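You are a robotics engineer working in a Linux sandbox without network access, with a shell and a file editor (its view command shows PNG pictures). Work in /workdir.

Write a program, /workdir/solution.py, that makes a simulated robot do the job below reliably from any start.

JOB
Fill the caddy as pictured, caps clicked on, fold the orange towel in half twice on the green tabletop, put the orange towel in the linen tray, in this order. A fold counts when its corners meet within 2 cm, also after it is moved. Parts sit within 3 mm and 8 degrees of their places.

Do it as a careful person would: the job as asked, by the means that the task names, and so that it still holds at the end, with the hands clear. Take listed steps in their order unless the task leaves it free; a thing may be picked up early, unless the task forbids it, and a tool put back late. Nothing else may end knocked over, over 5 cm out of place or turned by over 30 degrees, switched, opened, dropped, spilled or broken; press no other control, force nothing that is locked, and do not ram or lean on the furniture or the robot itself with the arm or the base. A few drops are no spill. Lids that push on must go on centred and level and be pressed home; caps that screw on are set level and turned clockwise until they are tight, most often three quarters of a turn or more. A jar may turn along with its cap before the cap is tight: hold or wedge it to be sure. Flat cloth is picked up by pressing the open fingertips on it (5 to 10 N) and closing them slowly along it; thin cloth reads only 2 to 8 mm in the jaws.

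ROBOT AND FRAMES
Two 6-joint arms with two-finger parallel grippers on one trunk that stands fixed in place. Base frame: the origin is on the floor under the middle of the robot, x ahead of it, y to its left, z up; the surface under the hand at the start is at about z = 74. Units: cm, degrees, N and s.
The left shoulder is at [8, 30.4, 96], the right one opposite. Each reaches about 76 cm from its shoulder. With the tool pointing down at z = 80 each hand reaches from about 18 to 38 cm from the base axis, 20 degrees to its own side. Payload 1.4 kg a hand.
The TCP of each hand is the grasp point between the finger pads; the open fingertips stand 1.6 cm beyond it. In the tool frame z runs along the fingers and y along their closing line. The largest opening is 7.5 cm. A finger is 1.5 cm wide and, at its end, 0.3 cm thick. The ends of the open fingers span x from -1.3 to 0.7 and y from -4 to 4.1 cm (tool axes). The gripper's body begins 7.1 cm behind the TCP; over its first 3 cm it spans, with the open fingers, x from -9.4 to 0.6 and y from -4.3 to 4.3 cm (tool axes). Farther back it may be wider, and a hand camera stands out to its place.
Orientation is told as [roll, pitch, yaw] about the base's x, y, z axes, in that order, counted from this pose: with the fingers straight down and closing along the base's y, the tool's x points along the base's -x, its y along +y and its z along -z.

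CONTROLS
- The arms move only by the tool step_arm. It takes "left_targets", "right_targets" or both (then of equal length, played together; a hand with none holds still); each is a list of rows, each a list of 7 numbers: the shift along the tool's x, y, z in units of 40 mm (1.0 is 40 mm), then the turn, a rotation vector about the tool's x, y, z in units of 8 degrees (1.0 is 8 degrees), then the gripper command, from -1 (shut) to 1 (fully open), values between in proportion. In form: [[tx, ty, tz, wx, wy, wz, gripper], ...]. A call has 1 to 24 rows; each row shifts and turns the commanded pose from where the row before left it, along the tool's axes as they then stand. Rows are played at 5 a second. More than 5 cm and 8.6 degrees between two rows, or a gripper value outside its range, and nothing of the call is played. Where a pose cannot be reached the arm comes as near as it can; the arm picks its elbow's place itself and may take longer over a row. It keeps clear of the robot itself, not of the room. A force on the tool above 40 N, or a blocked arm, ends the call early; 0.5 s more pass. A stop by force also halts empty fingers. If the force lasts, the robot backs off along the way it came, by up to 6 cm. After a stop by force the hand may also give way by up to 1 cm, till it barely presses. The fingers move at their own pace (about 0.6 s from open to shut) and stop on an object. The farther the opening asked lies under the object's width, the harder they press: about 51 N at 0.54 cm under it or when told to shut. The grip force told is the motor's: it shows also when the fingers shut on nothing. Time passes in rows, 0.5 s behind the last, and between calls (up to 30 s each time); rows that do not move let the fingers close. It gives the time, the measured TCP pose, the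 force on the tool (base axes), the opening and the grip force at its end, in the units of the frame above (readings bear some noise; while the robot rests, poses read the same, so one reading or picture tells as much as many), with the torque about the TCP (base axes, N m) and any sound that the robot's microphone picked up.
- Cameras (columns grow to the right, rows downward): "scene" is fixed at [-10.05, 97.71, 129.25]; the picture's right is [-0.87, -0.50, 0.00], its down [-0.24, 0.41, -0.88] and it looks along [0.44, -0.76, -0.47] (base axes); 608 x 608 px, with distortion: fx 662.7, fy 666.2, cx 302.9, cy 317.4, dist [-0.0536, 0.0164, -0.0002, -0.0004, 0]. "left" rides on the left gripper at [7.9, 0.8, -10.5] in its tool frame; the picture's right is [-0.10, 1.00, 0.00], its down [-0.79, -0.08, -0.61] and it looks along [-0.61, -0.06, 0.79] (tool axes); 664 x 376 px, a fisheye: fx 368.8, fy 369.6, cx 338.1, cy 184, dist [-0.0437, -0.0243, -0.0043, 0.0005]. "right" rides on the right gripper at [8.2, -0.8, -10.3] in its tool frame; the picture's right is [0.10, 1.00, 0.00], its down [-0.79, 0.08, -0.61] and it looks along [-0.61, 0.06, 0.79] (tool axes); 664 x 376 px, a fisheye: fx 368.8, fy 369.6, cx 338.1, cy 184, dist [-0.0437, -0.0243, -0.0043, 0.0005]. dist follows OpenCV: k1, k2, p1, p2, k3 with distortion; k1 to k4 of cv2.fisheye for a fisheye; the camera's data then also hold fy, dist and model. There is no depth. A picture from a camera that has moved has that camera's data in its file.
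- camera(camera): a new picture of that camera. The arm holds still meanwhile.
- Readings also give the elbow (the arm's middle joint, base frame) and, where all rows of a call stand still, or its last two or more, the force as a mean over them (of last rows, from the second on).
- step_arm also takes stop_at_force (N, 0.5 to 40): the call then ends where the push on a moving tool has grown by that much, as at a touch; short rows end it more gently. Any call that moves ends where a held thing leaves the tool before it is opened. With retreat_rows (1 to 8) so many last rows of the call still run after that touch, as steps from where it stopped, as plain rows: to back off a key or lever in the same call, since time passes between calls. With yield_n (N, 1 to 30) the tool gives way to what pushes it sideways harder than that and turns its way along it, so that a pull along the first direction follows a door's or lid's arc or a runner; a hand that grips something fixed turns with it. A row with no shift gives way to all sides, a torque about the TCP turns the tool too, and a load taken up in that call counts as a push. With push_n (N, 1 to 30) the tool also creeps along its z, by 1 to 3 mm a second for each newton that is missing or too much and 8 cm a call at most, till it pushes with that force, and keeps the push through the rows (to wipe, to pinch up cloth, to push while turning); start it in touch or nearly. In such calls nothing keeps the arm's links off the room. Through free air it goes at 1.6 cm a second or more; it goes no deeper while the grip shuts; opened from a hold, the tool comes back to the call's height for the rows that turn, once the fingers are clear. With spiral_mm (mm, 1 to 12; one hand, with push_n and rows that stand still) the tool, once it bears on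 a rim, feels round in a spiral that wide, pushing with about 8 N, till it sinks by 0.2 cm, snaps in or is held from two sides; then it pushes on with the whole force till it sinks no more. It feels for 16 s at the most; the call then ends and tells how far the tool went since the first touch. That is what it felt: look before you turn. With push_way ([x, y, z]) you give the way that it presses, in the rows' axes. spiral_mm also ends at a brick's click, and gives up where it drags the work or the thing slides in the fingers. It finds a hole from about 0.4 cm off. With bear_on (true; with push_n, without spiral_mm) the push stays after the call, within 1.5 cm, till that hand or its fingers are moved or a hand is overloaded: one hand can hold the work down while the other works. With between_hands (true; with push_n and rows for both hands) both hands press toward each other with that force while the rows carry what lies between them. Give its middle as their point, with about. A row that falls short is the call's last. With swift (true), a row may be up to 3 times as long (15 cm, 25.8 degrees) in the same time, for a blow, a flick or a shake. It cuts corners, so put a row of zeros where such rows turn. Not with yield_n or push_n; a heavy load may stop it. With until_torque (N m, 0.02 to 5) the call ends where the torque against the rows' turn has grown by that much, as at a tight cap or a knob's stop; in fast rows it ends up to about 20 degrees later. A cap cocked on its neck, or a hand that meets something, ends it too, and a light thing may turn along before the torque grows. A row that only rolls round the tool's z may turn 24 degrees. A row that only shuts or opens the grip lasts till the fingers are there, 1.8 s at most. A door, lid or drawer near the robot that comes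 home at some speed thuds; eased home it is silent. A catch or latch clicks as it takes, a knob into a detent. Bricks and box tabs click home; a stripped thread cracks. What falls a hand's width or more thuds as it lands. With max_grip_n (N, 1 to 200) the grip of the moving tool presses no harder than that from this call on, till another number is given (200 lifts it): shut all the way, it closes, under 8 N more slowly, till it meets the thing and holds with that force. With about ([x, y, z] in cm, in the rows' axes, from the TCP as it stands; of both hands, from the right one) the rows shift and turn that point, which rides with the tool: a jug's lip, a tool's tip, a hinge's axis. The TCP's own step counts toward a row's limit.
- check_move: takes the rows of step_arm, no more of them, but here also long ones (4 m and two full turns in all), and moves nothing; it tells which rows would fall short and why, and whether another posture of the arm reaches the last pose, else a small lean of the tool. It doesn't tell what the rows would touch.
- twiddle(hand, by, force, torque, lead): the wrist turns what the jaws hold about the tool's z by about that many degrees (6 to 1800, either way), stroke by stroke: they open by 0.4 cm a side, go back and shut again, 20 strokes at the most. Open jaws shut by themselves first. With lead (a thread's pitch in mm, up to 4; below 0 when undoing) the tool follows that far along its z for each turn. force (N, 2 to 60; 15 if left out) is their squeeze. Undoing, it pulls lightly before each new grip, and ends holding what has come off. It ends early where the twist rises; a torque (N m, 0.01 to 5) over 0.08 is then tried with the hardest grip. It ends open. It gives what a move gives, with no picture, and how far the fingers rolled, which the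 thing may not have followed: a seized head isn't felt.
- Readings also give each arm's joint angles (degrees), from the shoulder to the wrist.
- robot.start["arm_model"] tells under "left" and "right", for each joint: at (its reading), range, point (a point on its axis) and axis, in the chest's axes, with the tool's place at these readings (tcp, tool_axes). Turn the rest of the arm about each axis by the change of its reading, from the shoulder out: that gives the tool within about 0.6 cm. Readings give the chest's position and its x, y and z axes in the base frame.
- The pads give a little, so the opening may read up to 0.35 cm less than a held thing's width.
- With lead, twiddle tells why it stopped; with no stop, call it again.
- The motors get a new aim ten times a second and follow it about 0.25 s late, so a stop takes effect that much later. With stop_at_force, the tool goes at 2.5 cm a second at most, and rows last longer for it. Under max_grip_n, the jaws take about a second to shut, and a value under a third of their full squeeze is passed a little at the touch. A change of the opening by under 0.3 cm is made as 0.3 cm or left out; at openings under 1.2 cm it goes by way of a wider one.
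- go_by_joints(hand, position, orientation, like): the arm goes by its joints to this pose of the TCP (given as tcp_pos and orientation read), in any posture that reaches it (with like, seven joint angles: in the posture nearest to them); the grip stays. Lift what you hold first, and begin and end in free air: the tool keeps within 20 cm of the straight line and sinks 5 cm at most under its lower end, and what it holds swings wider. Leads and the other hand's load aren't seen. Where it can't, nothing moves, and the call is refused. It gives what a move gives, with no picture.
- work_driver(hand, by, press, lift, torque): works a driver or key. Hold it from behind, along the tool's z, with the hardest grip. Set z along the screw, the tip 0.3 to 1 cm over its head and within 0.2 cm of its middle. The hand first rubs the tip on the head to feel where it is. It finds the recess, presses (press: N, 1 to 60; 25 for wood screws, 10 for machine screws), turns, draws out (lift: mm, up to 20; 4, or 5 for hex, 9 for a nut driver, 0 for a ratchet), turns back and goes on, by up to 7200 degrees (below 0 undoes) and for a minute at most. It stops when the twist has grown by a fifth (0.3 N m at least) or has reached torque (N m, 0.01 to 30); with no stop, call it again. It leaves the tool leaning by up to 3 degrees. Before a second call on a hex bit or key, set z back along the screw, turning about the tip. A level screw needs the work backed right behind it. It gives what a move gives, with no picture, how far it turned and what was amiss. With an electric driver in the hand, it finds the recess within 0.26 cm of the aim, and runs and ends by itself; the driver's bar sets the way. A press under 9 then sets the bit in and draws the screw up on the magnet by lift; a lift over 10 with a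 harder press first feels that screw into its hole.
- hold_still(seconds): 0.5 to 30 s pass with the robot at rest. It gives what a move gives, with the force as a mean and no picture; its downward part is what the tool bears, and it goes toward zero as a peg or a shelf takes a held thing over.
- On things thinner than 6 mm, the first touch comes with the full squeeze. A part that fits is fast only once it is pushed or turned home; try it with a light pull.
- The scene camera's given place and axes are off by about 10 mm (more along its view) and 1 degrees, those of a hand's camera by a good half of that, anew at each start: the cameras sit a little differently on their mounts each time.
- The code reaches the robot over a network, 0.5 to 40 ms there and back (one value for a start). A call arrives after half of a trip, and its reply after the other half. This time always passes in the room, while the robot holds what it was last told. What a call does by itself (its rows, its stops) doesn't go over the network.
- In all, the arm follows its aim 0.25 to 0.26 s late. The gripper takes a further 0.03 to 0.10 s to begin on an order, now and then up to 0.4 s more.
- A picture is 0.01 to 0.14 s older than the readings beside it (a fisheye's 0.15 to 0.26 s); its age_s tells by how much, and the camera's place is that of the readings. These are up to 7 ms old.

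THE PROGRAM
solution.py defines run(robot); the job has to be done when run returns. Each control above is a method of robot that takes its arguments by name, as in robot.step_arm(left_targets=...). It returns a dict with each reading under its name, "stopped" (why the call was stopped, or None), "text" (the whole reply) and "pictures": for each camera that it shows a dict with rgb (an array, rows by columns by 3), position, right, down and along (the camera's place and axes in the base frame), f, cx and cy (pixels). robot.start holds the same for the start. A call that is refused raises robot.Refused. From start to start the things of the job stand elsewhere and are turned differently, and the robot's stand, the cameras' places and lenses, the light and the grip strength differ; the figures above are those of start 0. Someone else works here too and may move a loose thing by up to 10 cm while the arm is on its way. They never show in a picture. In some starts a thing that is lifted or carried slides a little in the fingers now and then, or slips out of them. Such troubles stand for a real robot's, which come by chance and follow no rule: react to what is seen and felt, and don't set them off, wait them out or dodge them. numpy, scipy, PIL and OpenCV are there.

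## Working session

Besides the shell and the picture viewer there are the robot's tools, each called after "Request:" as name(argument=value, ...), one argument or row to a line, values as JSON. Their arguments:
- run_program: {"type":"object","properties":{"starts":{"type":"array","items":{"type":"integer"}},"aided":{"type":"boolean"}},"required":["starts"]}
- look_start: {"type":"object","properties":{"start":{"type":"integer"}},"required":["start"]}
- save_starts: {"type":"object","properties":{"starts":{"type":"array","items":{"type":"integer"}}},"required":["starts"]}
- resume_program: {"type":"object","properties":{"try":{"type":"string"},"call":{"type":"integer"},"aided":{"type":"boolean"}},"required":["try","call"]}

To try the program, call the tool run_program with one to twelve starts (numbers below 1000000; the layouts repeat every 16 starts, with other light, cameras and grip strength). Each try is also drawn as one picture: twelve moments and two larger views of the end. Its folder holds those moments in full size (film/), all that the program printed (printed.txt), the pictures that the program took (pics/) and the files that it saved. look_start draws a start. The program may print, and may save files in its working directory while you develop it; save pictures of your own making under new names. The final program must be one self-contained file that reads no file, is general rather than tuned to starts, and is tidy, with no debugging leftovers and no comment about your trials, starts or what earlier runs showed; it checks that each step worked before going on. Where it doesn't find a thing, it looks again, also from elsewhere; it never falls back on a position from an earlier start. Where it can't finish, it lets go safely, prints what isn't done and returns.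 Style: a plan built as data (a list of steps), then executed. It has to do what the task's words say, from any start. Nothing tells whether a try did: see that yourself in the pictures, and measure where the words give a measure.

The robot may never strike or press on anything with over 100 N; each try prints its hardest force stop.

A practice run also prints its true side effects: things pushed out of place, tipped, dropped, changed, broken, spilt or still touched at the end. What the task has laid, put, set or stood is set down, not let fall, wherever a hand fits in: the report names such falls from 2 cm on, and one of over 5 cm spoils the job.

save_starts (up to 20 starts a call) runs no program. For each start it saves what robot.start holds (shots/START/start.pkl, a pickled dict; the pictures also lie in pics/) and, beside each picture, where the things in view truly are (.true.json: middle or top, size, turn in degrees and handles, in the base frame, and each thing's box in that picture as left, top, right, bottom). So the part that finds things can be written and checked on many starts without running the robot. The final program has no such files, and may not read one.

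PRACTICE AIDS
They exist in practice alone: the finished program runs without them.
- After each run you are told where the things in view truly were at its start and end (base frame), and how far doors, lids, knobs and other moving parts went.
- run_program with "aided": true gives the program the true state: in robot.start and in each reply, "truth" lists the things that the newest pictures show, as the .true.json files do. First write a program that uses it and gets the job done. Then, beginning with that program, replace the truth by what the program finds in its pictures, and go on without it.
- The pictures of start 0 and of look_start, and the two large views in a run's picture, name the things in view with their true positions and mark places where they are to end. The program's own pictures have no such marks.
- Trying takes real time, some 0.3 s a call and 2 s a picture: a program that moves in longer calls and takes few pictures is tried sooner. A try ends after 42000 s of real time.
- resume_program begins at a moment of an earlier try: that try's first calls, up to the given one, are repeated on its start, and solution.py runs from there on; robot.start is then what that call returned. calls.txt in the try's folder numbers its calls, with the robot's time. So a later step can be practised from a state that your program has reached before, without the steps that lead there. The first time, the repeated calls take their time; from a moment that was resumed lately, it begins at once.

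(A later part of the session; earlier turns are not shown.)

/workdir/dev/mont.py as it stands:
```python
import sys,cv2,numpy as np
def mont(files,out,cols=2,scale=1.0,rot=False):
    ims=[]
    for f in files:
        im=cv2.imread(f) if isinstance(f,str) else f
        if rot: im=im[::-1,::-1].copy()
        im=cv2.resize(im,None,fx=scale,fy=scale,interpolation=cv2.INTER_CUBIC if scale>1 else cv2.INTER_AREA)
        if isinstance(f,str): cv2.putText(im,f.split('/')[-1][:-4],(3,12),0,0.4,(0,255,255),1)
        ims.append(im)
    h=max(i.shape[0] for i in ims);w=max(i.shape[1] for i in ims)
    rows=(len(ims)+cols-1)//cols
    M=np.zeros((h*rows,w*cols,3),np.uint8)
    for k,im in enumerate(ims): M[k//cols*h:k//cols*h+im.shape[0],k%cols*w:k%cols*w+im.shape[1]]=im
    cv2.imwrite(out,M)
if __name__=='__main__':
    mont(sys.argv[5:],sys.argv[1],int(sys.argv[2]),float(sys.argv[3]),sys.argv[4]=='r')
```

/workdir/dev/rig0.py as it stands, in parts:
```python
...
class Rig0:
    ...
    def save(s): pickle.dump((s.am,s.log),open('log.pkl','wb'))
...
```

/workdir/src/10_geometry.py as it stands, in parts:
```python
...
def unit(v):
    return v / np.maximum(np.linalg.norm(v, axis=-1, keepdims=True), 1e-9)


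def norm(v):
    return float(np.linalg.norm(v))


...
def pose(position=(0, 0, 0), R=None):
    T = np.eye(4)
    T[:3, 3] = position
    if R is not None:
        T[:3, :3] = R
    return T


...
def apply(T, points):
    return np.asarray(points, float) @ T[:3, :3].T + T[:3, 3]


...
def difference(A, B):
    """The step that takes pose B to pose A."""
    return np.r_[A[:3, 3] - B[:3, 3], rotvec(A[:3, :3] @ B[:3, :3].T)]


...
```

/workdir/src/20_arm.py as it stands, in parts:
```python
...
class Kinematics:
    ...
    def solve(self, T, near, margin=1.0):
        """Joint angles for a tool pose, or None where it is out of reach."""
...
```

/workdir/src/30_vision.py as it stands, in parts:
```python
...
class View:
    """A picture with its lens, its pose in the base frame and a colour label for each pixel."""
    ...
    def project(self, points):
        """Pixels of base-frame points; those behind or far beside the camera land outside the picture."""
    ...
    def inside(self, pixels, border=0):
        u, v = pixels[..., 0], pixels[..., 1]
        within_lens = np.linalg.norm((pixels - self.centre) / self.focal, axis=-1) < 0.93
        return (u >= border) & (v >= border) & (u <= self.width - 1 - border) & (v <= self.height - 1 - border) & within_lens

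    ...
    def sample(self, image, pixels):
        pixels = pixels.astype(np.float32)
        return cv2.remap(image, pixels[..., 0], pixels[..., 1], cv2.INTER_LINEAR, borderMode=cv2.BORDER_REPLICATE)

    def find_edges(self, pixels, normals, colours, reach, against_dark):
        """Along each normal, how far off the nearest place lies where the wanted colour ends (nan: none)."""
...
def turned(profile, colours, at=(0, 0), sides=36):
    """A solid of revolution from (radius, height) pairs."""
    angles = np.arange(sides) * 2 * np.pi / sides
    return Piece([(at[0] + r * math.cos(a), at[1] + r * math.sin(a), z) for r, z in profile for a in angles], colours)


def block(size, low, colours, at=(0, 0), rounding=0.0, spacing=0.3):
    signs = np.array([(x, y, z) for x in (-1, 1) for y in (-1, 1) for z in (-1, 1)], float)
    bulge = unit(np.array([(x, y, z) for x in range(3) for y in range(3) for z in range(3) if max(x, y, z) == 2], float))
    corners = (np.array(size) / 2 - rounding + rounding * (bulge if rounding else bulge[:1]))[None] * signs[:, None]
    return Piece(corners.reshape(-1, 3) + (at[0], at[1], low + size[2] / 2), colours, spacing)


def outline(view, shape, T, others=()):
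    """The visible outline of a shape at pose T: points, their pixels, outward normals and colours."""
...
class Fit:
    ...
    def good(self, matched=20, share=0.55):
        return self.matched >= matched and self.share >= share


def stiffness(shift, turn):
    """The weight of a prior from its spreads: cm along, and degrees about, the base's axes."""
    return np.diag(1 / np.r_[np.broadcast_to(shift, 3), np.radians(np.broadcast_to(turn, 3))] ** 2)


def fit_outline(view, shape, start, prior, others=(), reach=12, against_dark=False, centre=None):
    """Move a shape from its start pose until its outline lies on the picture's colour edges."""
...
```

View /workdir/v/b.png

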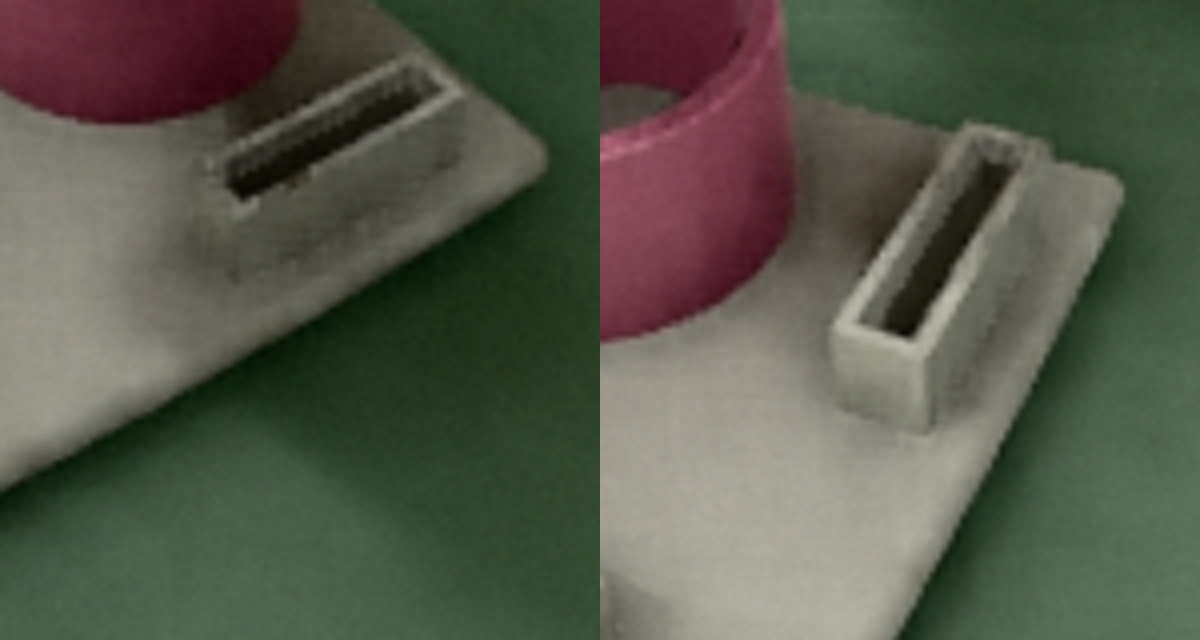

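```bash
cd /workdir; cat >> dev/vt.py <<'E'
from scipy.spatial import cKDTree
def calibrate(make,d,free,V,T,prior=None,its=5,dark=False,first=24,minm=60,pw=3.0,others=None):
    """fit dims d[free] of shape make(d) over views V with free poses T"""
    d=dict(d);prior=stiffness(3,10) if prior is None else prior;d0=dict(d);T0=list(T);n=len(free)
    for it in range(its):
        S=make(d);SS=[make({**d,k:d[k]+0.02}) for k in free];H=np.zeros((n,n));g=np.zeros(n);rs=[];fs=[]
        for k,v in enumerate(V):
            ot=others[k] if others else ()
            f=fit_outline(v,S,T[k],prior,ot,reach=first if it==0 else 6,against_dark=dark,centre=T0[k]);T[k]=f.pose;fs.append(f)
            if not f.good(minm,0.4): continue
            P,u,nn,c=outline(v,S,T[k],ot);off,_=v.find_edges(u,nn,c,3,dark);ok=np.abs(off)<1.5;P,u,nn,off,c=P[ok],u[ok],nn[ok],off[ok],c[ok]
            rate=np.stack([np.einsum("ij,ij->i",v.project(P+0.01*a)-u,nn) for a in np.eye(3)],1)/0.01
            D=[]
            for s2 in SS:
                _,u2,n2,c2=outline(v,s2,T[k],ot);dist,j=cKDTree(np.c_[u2,n2*15,c2]).query(np.c_[u,nn*15,c])
                e=np.einsum('ij,ij->i',u2[j]-u,unit(n2[j]+nn));D.append(np.where((np.abs(e)<1.2)&(dist<8),e,0)/0.02)
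            J=np.hstack([rate,np.cross(P-T[k][:3,3],rate),np.array(D).T]);A=J.T@J;b=J.T@off
            A[:6,:6]+=prior*0.6;b[:6]+=0.6*prior@difference(T0[k],T[k]);K=A[6:,:6]@np.linalg.inv(A[:6,:6])
            H+=A[6:,6:]-K@A[:6,6:];g+=b[6:]-K@b[:6];rs.append(off)
        st=np.linalg.solve(H+pw*np.eye(n),g+pw*np.array([d0[k]-d[k] for k in free]))
        for k,x in zip(free,st): d[k]+=x
        if it>=its-2: print({k:round(float(d[k]),3) for k in free},'rms %.3f'%np.concatenate(rs).std(),len(rs))
    return d,fs
E
cat > dev/a6.py <<'E'
exec(open('dev/vt.py').read())
am,log=pickle.load(open('runs/007_start13/log.pkl','rb'))
V=[View(l['pictures']['left']) for l in log[:13]]
am,rec=pickle.load(open('runs/005_start13/cal.pkl','rb'))
V+=[View(d['pic']) for d in rec[:46] if 'pic' in d][::2]
PL=(PALE,GREY)
def caddy(d):
    return [block((d['w'],21.6,d['t']),0,PL,rounding=d['rd'])]+[turned([(d['r'],d['t']),(d['r'],d['h']-d['c']),(d['r']-d['c'],d['h'])],(c,),(d['x'],d['y']+y*d['s'])) for c,y in zip((BLUE,GREEN,PINK),(1,0,-1))]+[turned([(2.9,.4),(2.9,2.0)],(),(-2.6,7.6))]
d=dict(w=12.4,t=0.6,rd=0.2,r=2.4,h=3.4,c=0.08,x=3.3,y=1.0,s=6.25)
T=[pose((55,36.5,74)) for v in V]
for free in (['t','rd','r','h','c','x','y','s','w'],['t','rd','r','c','x','y','s']):
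  d1,fs=calibrate(caddy,d,free,V,T,its=6)
  for k in range(0,len(V),4): print(k,fs[k].matched,'%.2f'%fs[k].share,difference(T[k],pose((55,36.5,74)))*[1,1,1,57.3,57.3,57.3])
  pickle.dump((V,T),open('v/cad.pkl','wb'))
  T=[pose((55,36.5,74)) for v in V]
E
time python3 dev/a6.py
```

```text
{'t': 0.586, 'rd': 0.293, 'r': 2.365, 'h': 3.151, 'c': -0.017, 'x': 3.3, 'y': 0.981, 's': 6.208, 'w': 12.37} rms 0.390 35
{'t': 0.585, 'rd': 0.293, 'r': 2.365, 'h': 3.15, 'c': -0.016, 'x': 3.301, 'y': 0.982, 's': 6.208, 'w': 12.37} rms 0.389 35
0 270 0.93 [-0.22 -0.07 -0.66 -0.45  1.27  0.54]
4 146 0.88 [-0.02 -0.31 -0.59 -0.3   0.98  0.28]
8 162 0.92 [ 0.3  -0.03 -0.44 -0.81  0.88  0.23]
12 205 0.98 [ 0.21  0.12 -0.52 -0.19  0.51  0.21]
16 263 0.96 [-0.04 -0.4  -0.88 -0.69  1.7  -0.03]
20 198 0.99 [-0.28 -0.43 -1.04 -0.57  2.08  0.9 ]
24 306 0.90 [ 0.27 -0.29 -1.08 -0.9   1.29  0.44]
28 251 0.88 [ 0.04 -0.38 -1.21 -1.21  2.15  0.02]
32 226 0.92 [-0.17 -0.04 -1.24 -1.77  1.98 -0.48]
{'t': 0.716, 'rd': 0.317, 'r': 2.377, 'c': 0.126, 'x': 3.277, 'y': 0.977, 's': 6.213} rms 0.405 35
{'t': 0.717, 'rd': 0.316, 'r': 2.377, 'c': 0.123, 'x': 3.277, 'y': 0.977, 's': 6.214} rms 0.405 35
0 269 0.93 [-0.19 -0.07 -0.77 -0.49  1.51  0.54]
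4 148 0.87 [-0.01 -0.31 -0.69 -0.08  1.66  0.35]
8 163 0.93 [ 0.31 -0.02 -0.53 -0.96  1.41  0.15]
12 203 0.96 [ 0.22  0.16 -0.65 -0.31  0.94  0.21]
16 263 0.96 [-0.   -0.4  -1.   -0.71  1.95  0.01]
20 198 0.99 [-0.24 -0.43 -1.17 -0.39  2.7   0.98]
24 312 0.91 [ 0.31 -0.28 -1.2  -0.92  1.9   0.44]
28 255 0.89 [ 0.12 -0.38 -1.35 -1.28  2.77 -0.08]
32 225 0.91 [-0.13 -0.04 -1.37 -1.96  2.64 -0.59]
real	0m19.903s
user	0m19.606s
sys	0m0.444s
```

```bash
cd /workdir; sed -i "s/for free in (\['t','rd','r','h','c','x','y','s','w'\],.*/for free in (['t','rd','r','h','c','x','y','s','w'],):/" dev/a6.py; python3 dev/a6.py >/dev/null; cat > dev/a7.py <<'E'
exec(open('dev/vt.py').read())
V,T=pickle.load(open('v/cad.pkl','rb'));V=V[:13];T=T[:13]
res=0.02;xs=np.arange(6.6,-6.6,-res);ys=np.arange(11.2,-11.2,-res)
G=np.stack(np.meshgrid(xs,ys,indexing='ij'),-1)
def avg(z):
    A=0;W=0
    for v,t in zip(V,T):
        P=apply(t,np.dstack([G,np.full(G.shape[:2],z)]));u=v.project(P)
        m=cv2.morphologyEx((v.labels==DARK).astype(np.uint8),cv2.MORPH_OPEN,np.ones((13,13)));m=cv2.dilate(m,np.ones((15,15)))
        w=v.inside(u,2)*(v.sample(m,u)==0)/np.linalg.norm(P-v.eye,axis=-1)**4
        A=A+v.sample(v.rgb,u)*w[...,None];W=W+w
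    return (A/np.maximum(W,1e-12)[...,None]).astype(np.float32)
reg={'mug':(-5.8,0.6,4.5,11),'soap':(-5,0,-1.5,4),'brush':(-4.8,-0.5,-9,-1.8),'slot':(1.5,5.8,-10.4,-8.6),'pink':(0.6,6,-8,-2.6)}
zs=np.arange(0.9,3.5,0.05);sc={k:[] for k in reg}
for z in zs:
    g=avg(z).mean(2);e=cv2.Laplacian(cv2.GaussianBlur(g,(0,0),3),cv2.CV_32F)**2
    for k,(a,b,c,d) in reg.items(): sc[k].append(e[(G[...,0]>a)&(G[...,0]<b)&(G[...,1]>c)&(G[...,1]<d)].mean())
best={k:zs[np.argmax(s)] for k,s in sc.items()};print(best)
im=avg(best['soap'])
for k,(a,b,c,d) in reg.items():
    m=(G[...,0]>a)&(G[...,0]<b)&(G[...,1]>c)&(G[...,1]<d);im[m]=avg(best[k])[m]
np.save('v/ortho.npy',im)
g=im.mean(2)
from scipy.signal import find_peaks
def prof(p,co,name):
    d=np.gradient(ndimage.gaussian_filter1d(p,1.5));print(name,'up',co[find_peaks(d,0.7)[0]],'down',co[find_peaks(-d,0.7)[0]])
ix=lambda x:int((6.6-x)/res);iy=lambda y:int((11.2-y)/res)
prof(g[ix(-2.2):ix(-3.0)].mean(0),ys,'front row along y')
for n,y in(('mug',7.7),('soap',1.4),('brush',-5.2)): prof(g[ix(1):,iy(y+.4):iy(y-.4)].mean(1),xs[ix(1):],n)
prof(g[ix(4.2):ix(2.4),iy(-8.2):].mean(0),ys[iy(-8.2):],'slot y');prof(g[:ix(0.5),iy(-9.4):iy(-9.6)].mean(1),xs[:ix(.5)],'slot x')
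prof(g[ix(3.6):ix(3.0),iy(-2.5):iy(-8)].mean(0),ys[iy(-2.5):iy(-8)],'pink y')
im=np.clip(im[...,::-1]*1.3,0,255).astype(np.uint8).copy()
for x in range(-6,7): cv2.line(im,(0,ix(x)),(14,ix(x)),(0,0,255));cv2.putText(im,str(x),(16,ix(x)+4),0,.4,(0,0,255))
for y in range(-11,12): cv2.line(im,(iy(y),0),(iy(y),14),(0,0,255));cv2.putText(im,str(y),(iy(y)-5,26),0,.4,(0,0,255))
cv2.imwrite('v/a.png',im)
E
time python3 dev/a7.py
```

```text
{'mug': np.float64(2.1500000000000012), 'soap': np.float64(1.4500000000000006), 'brush': np.float64(1.4500000000000006), 'slot': np.float64(1.8000000000000007), 'pink': np.float64(3.1500000000000017)}
front row along y up [11.1  10.66 10.42  8.1   5.48  4.78  4.5   3.76  3.5   2.86 -0.8  -1.04 -1.48 -2.72 -2.96 -8.26 -8.48 -9.32] down [ 10.98  10.04   5.14   4.94   4.58   4.4    4.18  -0.1   -0.34  -1.22  -1.74  -1.98  -7.42  -7.78  -8.64  -9.86 -10.56]
mug up [ 0.82  0.6  -0.06 -0.34 -0.56 -2.14 -2.64 -2.76 -5.34 -5.54 -6.2 ] down [-0.74 -1.1  -3.92 -4.6  -5.   -5.14 -5.66 -6.5 ]
soap up [ 0.74  0.36  0.12 -1.08 -1.88 -2.1  -2.34 -2.66 -5.1  -5.6  -5.92 -6.12] down [-1.26 -1.54 -4.76 -4.96 -5.26 -6.5 ]
brush up [ 0.42  0.14 -0.16 -0.84 -1.58 -2.3  -2.4  -2.56 -2.78 -4.6  -5.2  -5.44 -5.58 -5.82 -6.18] down [ 0.88  0.6  -1.06 -1.44 -1.76 -2.02 -4.3  -4.76 -6.02 -6.38 -6.52]
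slot y up [ -9.22  -9.72 -10.   -10.4  -10.82] down [ -9.44 -10.2  -10.54 -11.12]
slot x up [4.96 3.44 1.8  1.06 0.84 0.76] down [4.76 4.46 3.28 1.62 1.5 ]
pink y up [-2.86 -7.1  -7.3 ] down [-3.28 -7.62]
real	1m9.813s
user	1m10.301s
sys	0m2.266s
```

View /workdir/v/a.png

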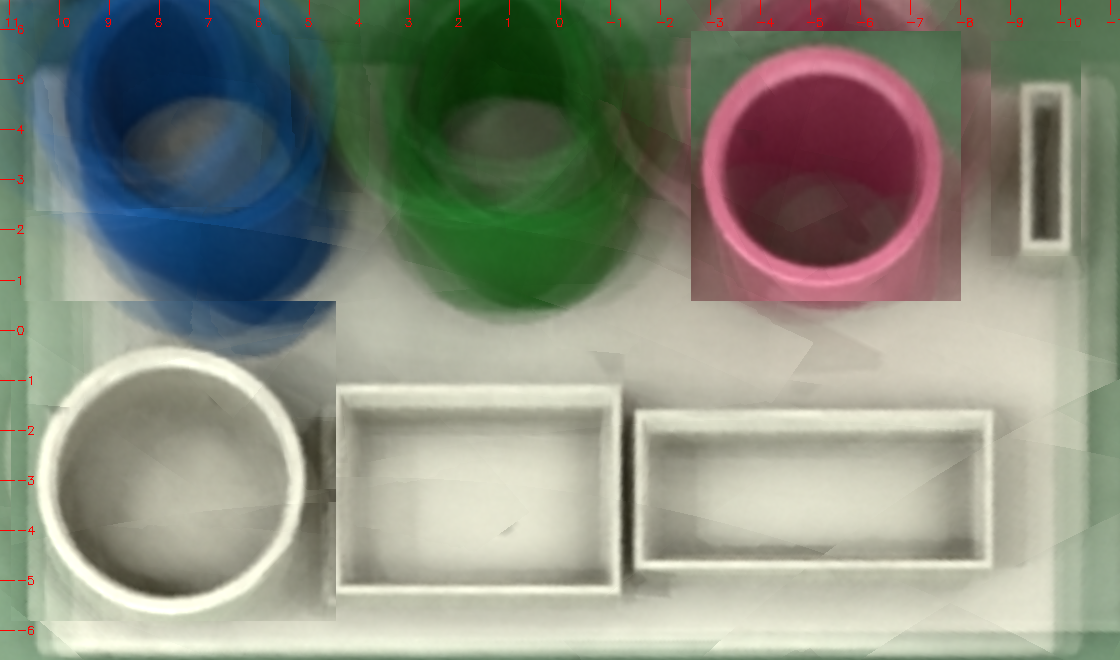

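```bash
cd /workdir
cat > dev/a8.py <<'E'
exec(open('dev/vt.py').read())
am,log=pickle.load(open('runs/007_start13/log.pkl','rb'))
V=[View(l['pictures']['left']) for l in log];print(len(V))
ims=[]
for k,c in((17,(330,165)),(15,(328,245)),(32,(330,260)),(29,(330,280)),(37,(330,250)),(34,(330,270)),(39,(330,280)),(22,(330,250))):
    im=V[k].rgb[::-1,::-1,::-1].clip(0,255).astype(np.uint8)
    if k in(17,15,32,29): im=cv2.getRectSubPix(im,(160,260),(330,245))
    else: im=cv2.getRectSubPix(im,(160,260),(330,245))
    ims.append(cv2.convertScaleAbs(im,alpha=1.4))
mont(ims,'v/a.png',4,2)
E
python3 dev/a8.py
```

```text
42
```

View /workdir/v/a.png

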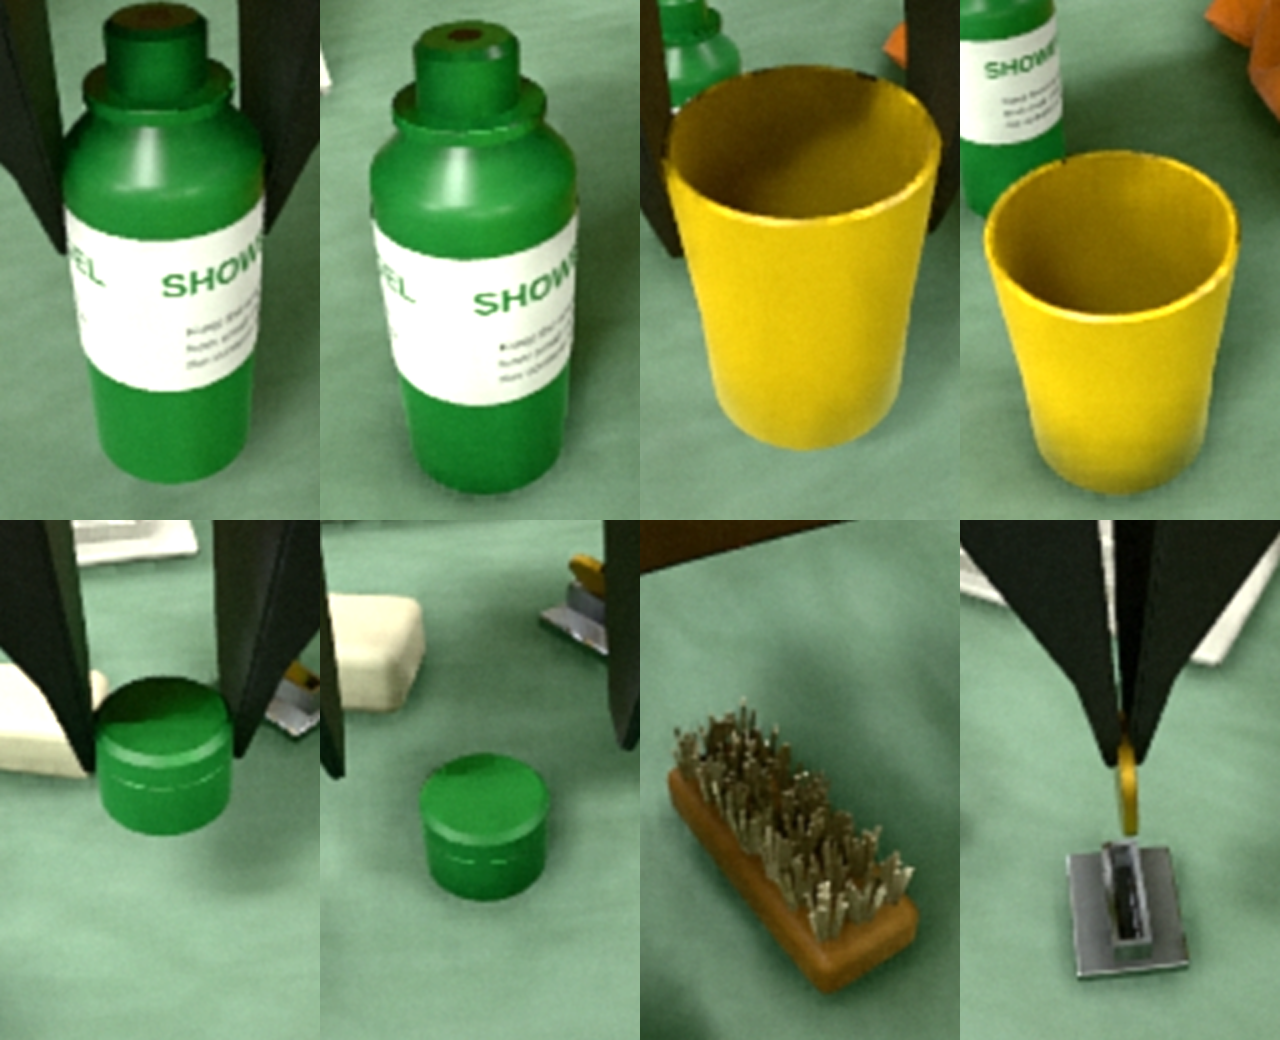

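```bash
cd /workdir && ls -la . src dev runs
```

```text
.:
total 56
drwxr-xr-x  9 agent agent 4096 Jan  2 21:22 .
drwxr-xr-x 22 root  root  4096 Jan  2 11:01 ..
drwxr-xr-x  2 agent agent 4096 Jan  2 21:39 dev
drwxr-xr-x  2 agent agent 4096 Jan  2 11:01 pics
drwxr-xr-x  8 agent agent 4096 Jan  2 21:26 runs
drwxr-xr-x 18 agent agent 4096 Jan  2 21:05 shots
-rw-r--r--  1 agent agent 9165 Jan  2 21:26 solution.py
drwxr-xr-x  2 agent agent 4096 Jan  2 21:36 src
drwxr-xr-x  3 agent agent 4096 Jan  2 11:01 start0
-rw-r--r--  1 agent agent  874 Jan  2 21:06 truth_all.py
drwxr-xr-x  2 agent agent 4096 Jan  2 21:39 v

dev:
total 88
drwxr-xr-x 2 agent agent 4096 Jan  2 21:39 .
drwxr-xr-x 9 agent agent 4096 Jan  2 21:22 ..
-rw-r--r-- 1 agent agent  508 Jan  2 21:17 a1.py
-rw-r--r-- 1 agent agent  968 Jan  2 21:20 a2.py
-rw-r--r-- 1 agent agent 1315 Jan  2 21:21 a3.py
-rw-r--r-- 1 agent agent 1717 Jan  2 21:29 a4.py
-rw-r--r-- 1 agent agent  505 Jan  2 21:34 a5.py
-rw-r--r-- 1 agent agent  946 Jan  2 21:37 a6.py
-rw-r--r-- 1 agent agent 2198 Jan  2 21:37 a7.py
-rw-r--r-- 1 agent agent  549 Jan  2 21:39 a8.py
-rw-r--r-- 1 agent agent 3282 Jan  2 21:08 base0.py
-rw-r--r-- 1 agent agent  851 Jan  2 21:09 e1.py
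-rw-r--r-- 1 agent agent 1400 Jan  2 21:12 e2.py
-rw-r--r-- 1 agent agent 1705 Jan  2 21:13 e3.py
-rw-r--r-- 1 agent agent  828 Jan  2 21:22 e4.py
-rw-r--r-- 1 agent agent 1505 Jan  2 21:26 e5.py
-rw-r--r-- 1 agent agent  805 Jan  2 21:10 mont.py
-rw-r--r-- 1 agent agent  461 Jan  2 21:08 reach.py
-rw-r--r-- 1 agent agent 3553 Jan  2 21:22 rig0.py
-rw-r--r-- 1 agent agent 4519 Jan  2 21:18 sfm.py
-rw-r--r-- 1 agent agent 3075 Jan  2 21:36 vt.py

runs:
total 32
drwxr-xr-x 8 agent agent 4096 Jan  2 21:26 .
drwxr-xr-x 9 agent agent 4096 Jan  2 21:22 ..
drwxr-xr-x 3 agent agent 4096 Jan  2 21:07 002_start13
drwxr-xr-x 4 agent agent 4096 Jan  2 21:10 003_start13
drwxr-xr-x 4 agent agent 4096 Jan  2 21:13 004_start0
drwxr-xr-x 4 agent agent 4096 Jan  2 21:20 005_start13
drwxr-xr-x 4 agent agent 4096 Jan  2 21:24 006_start0
drwxr-xr-x 4 agent agent 4096 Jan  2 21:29 007_start13

src:
total 32
drwxr-xr-x 2 agent agent  4096 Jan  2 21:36 .
drwxr-xr-x 9 agent agent  4096 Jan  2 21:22 ..
-rw-r--r-- 1 agent agent  2140 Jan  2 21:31 10_geometry.py
-rw-r--r-- 1 agent agent  2004 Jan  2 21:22 20_arm.py
-rw-r--r-- 1 agent agent 13017 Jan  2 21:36 30_vision.py
```

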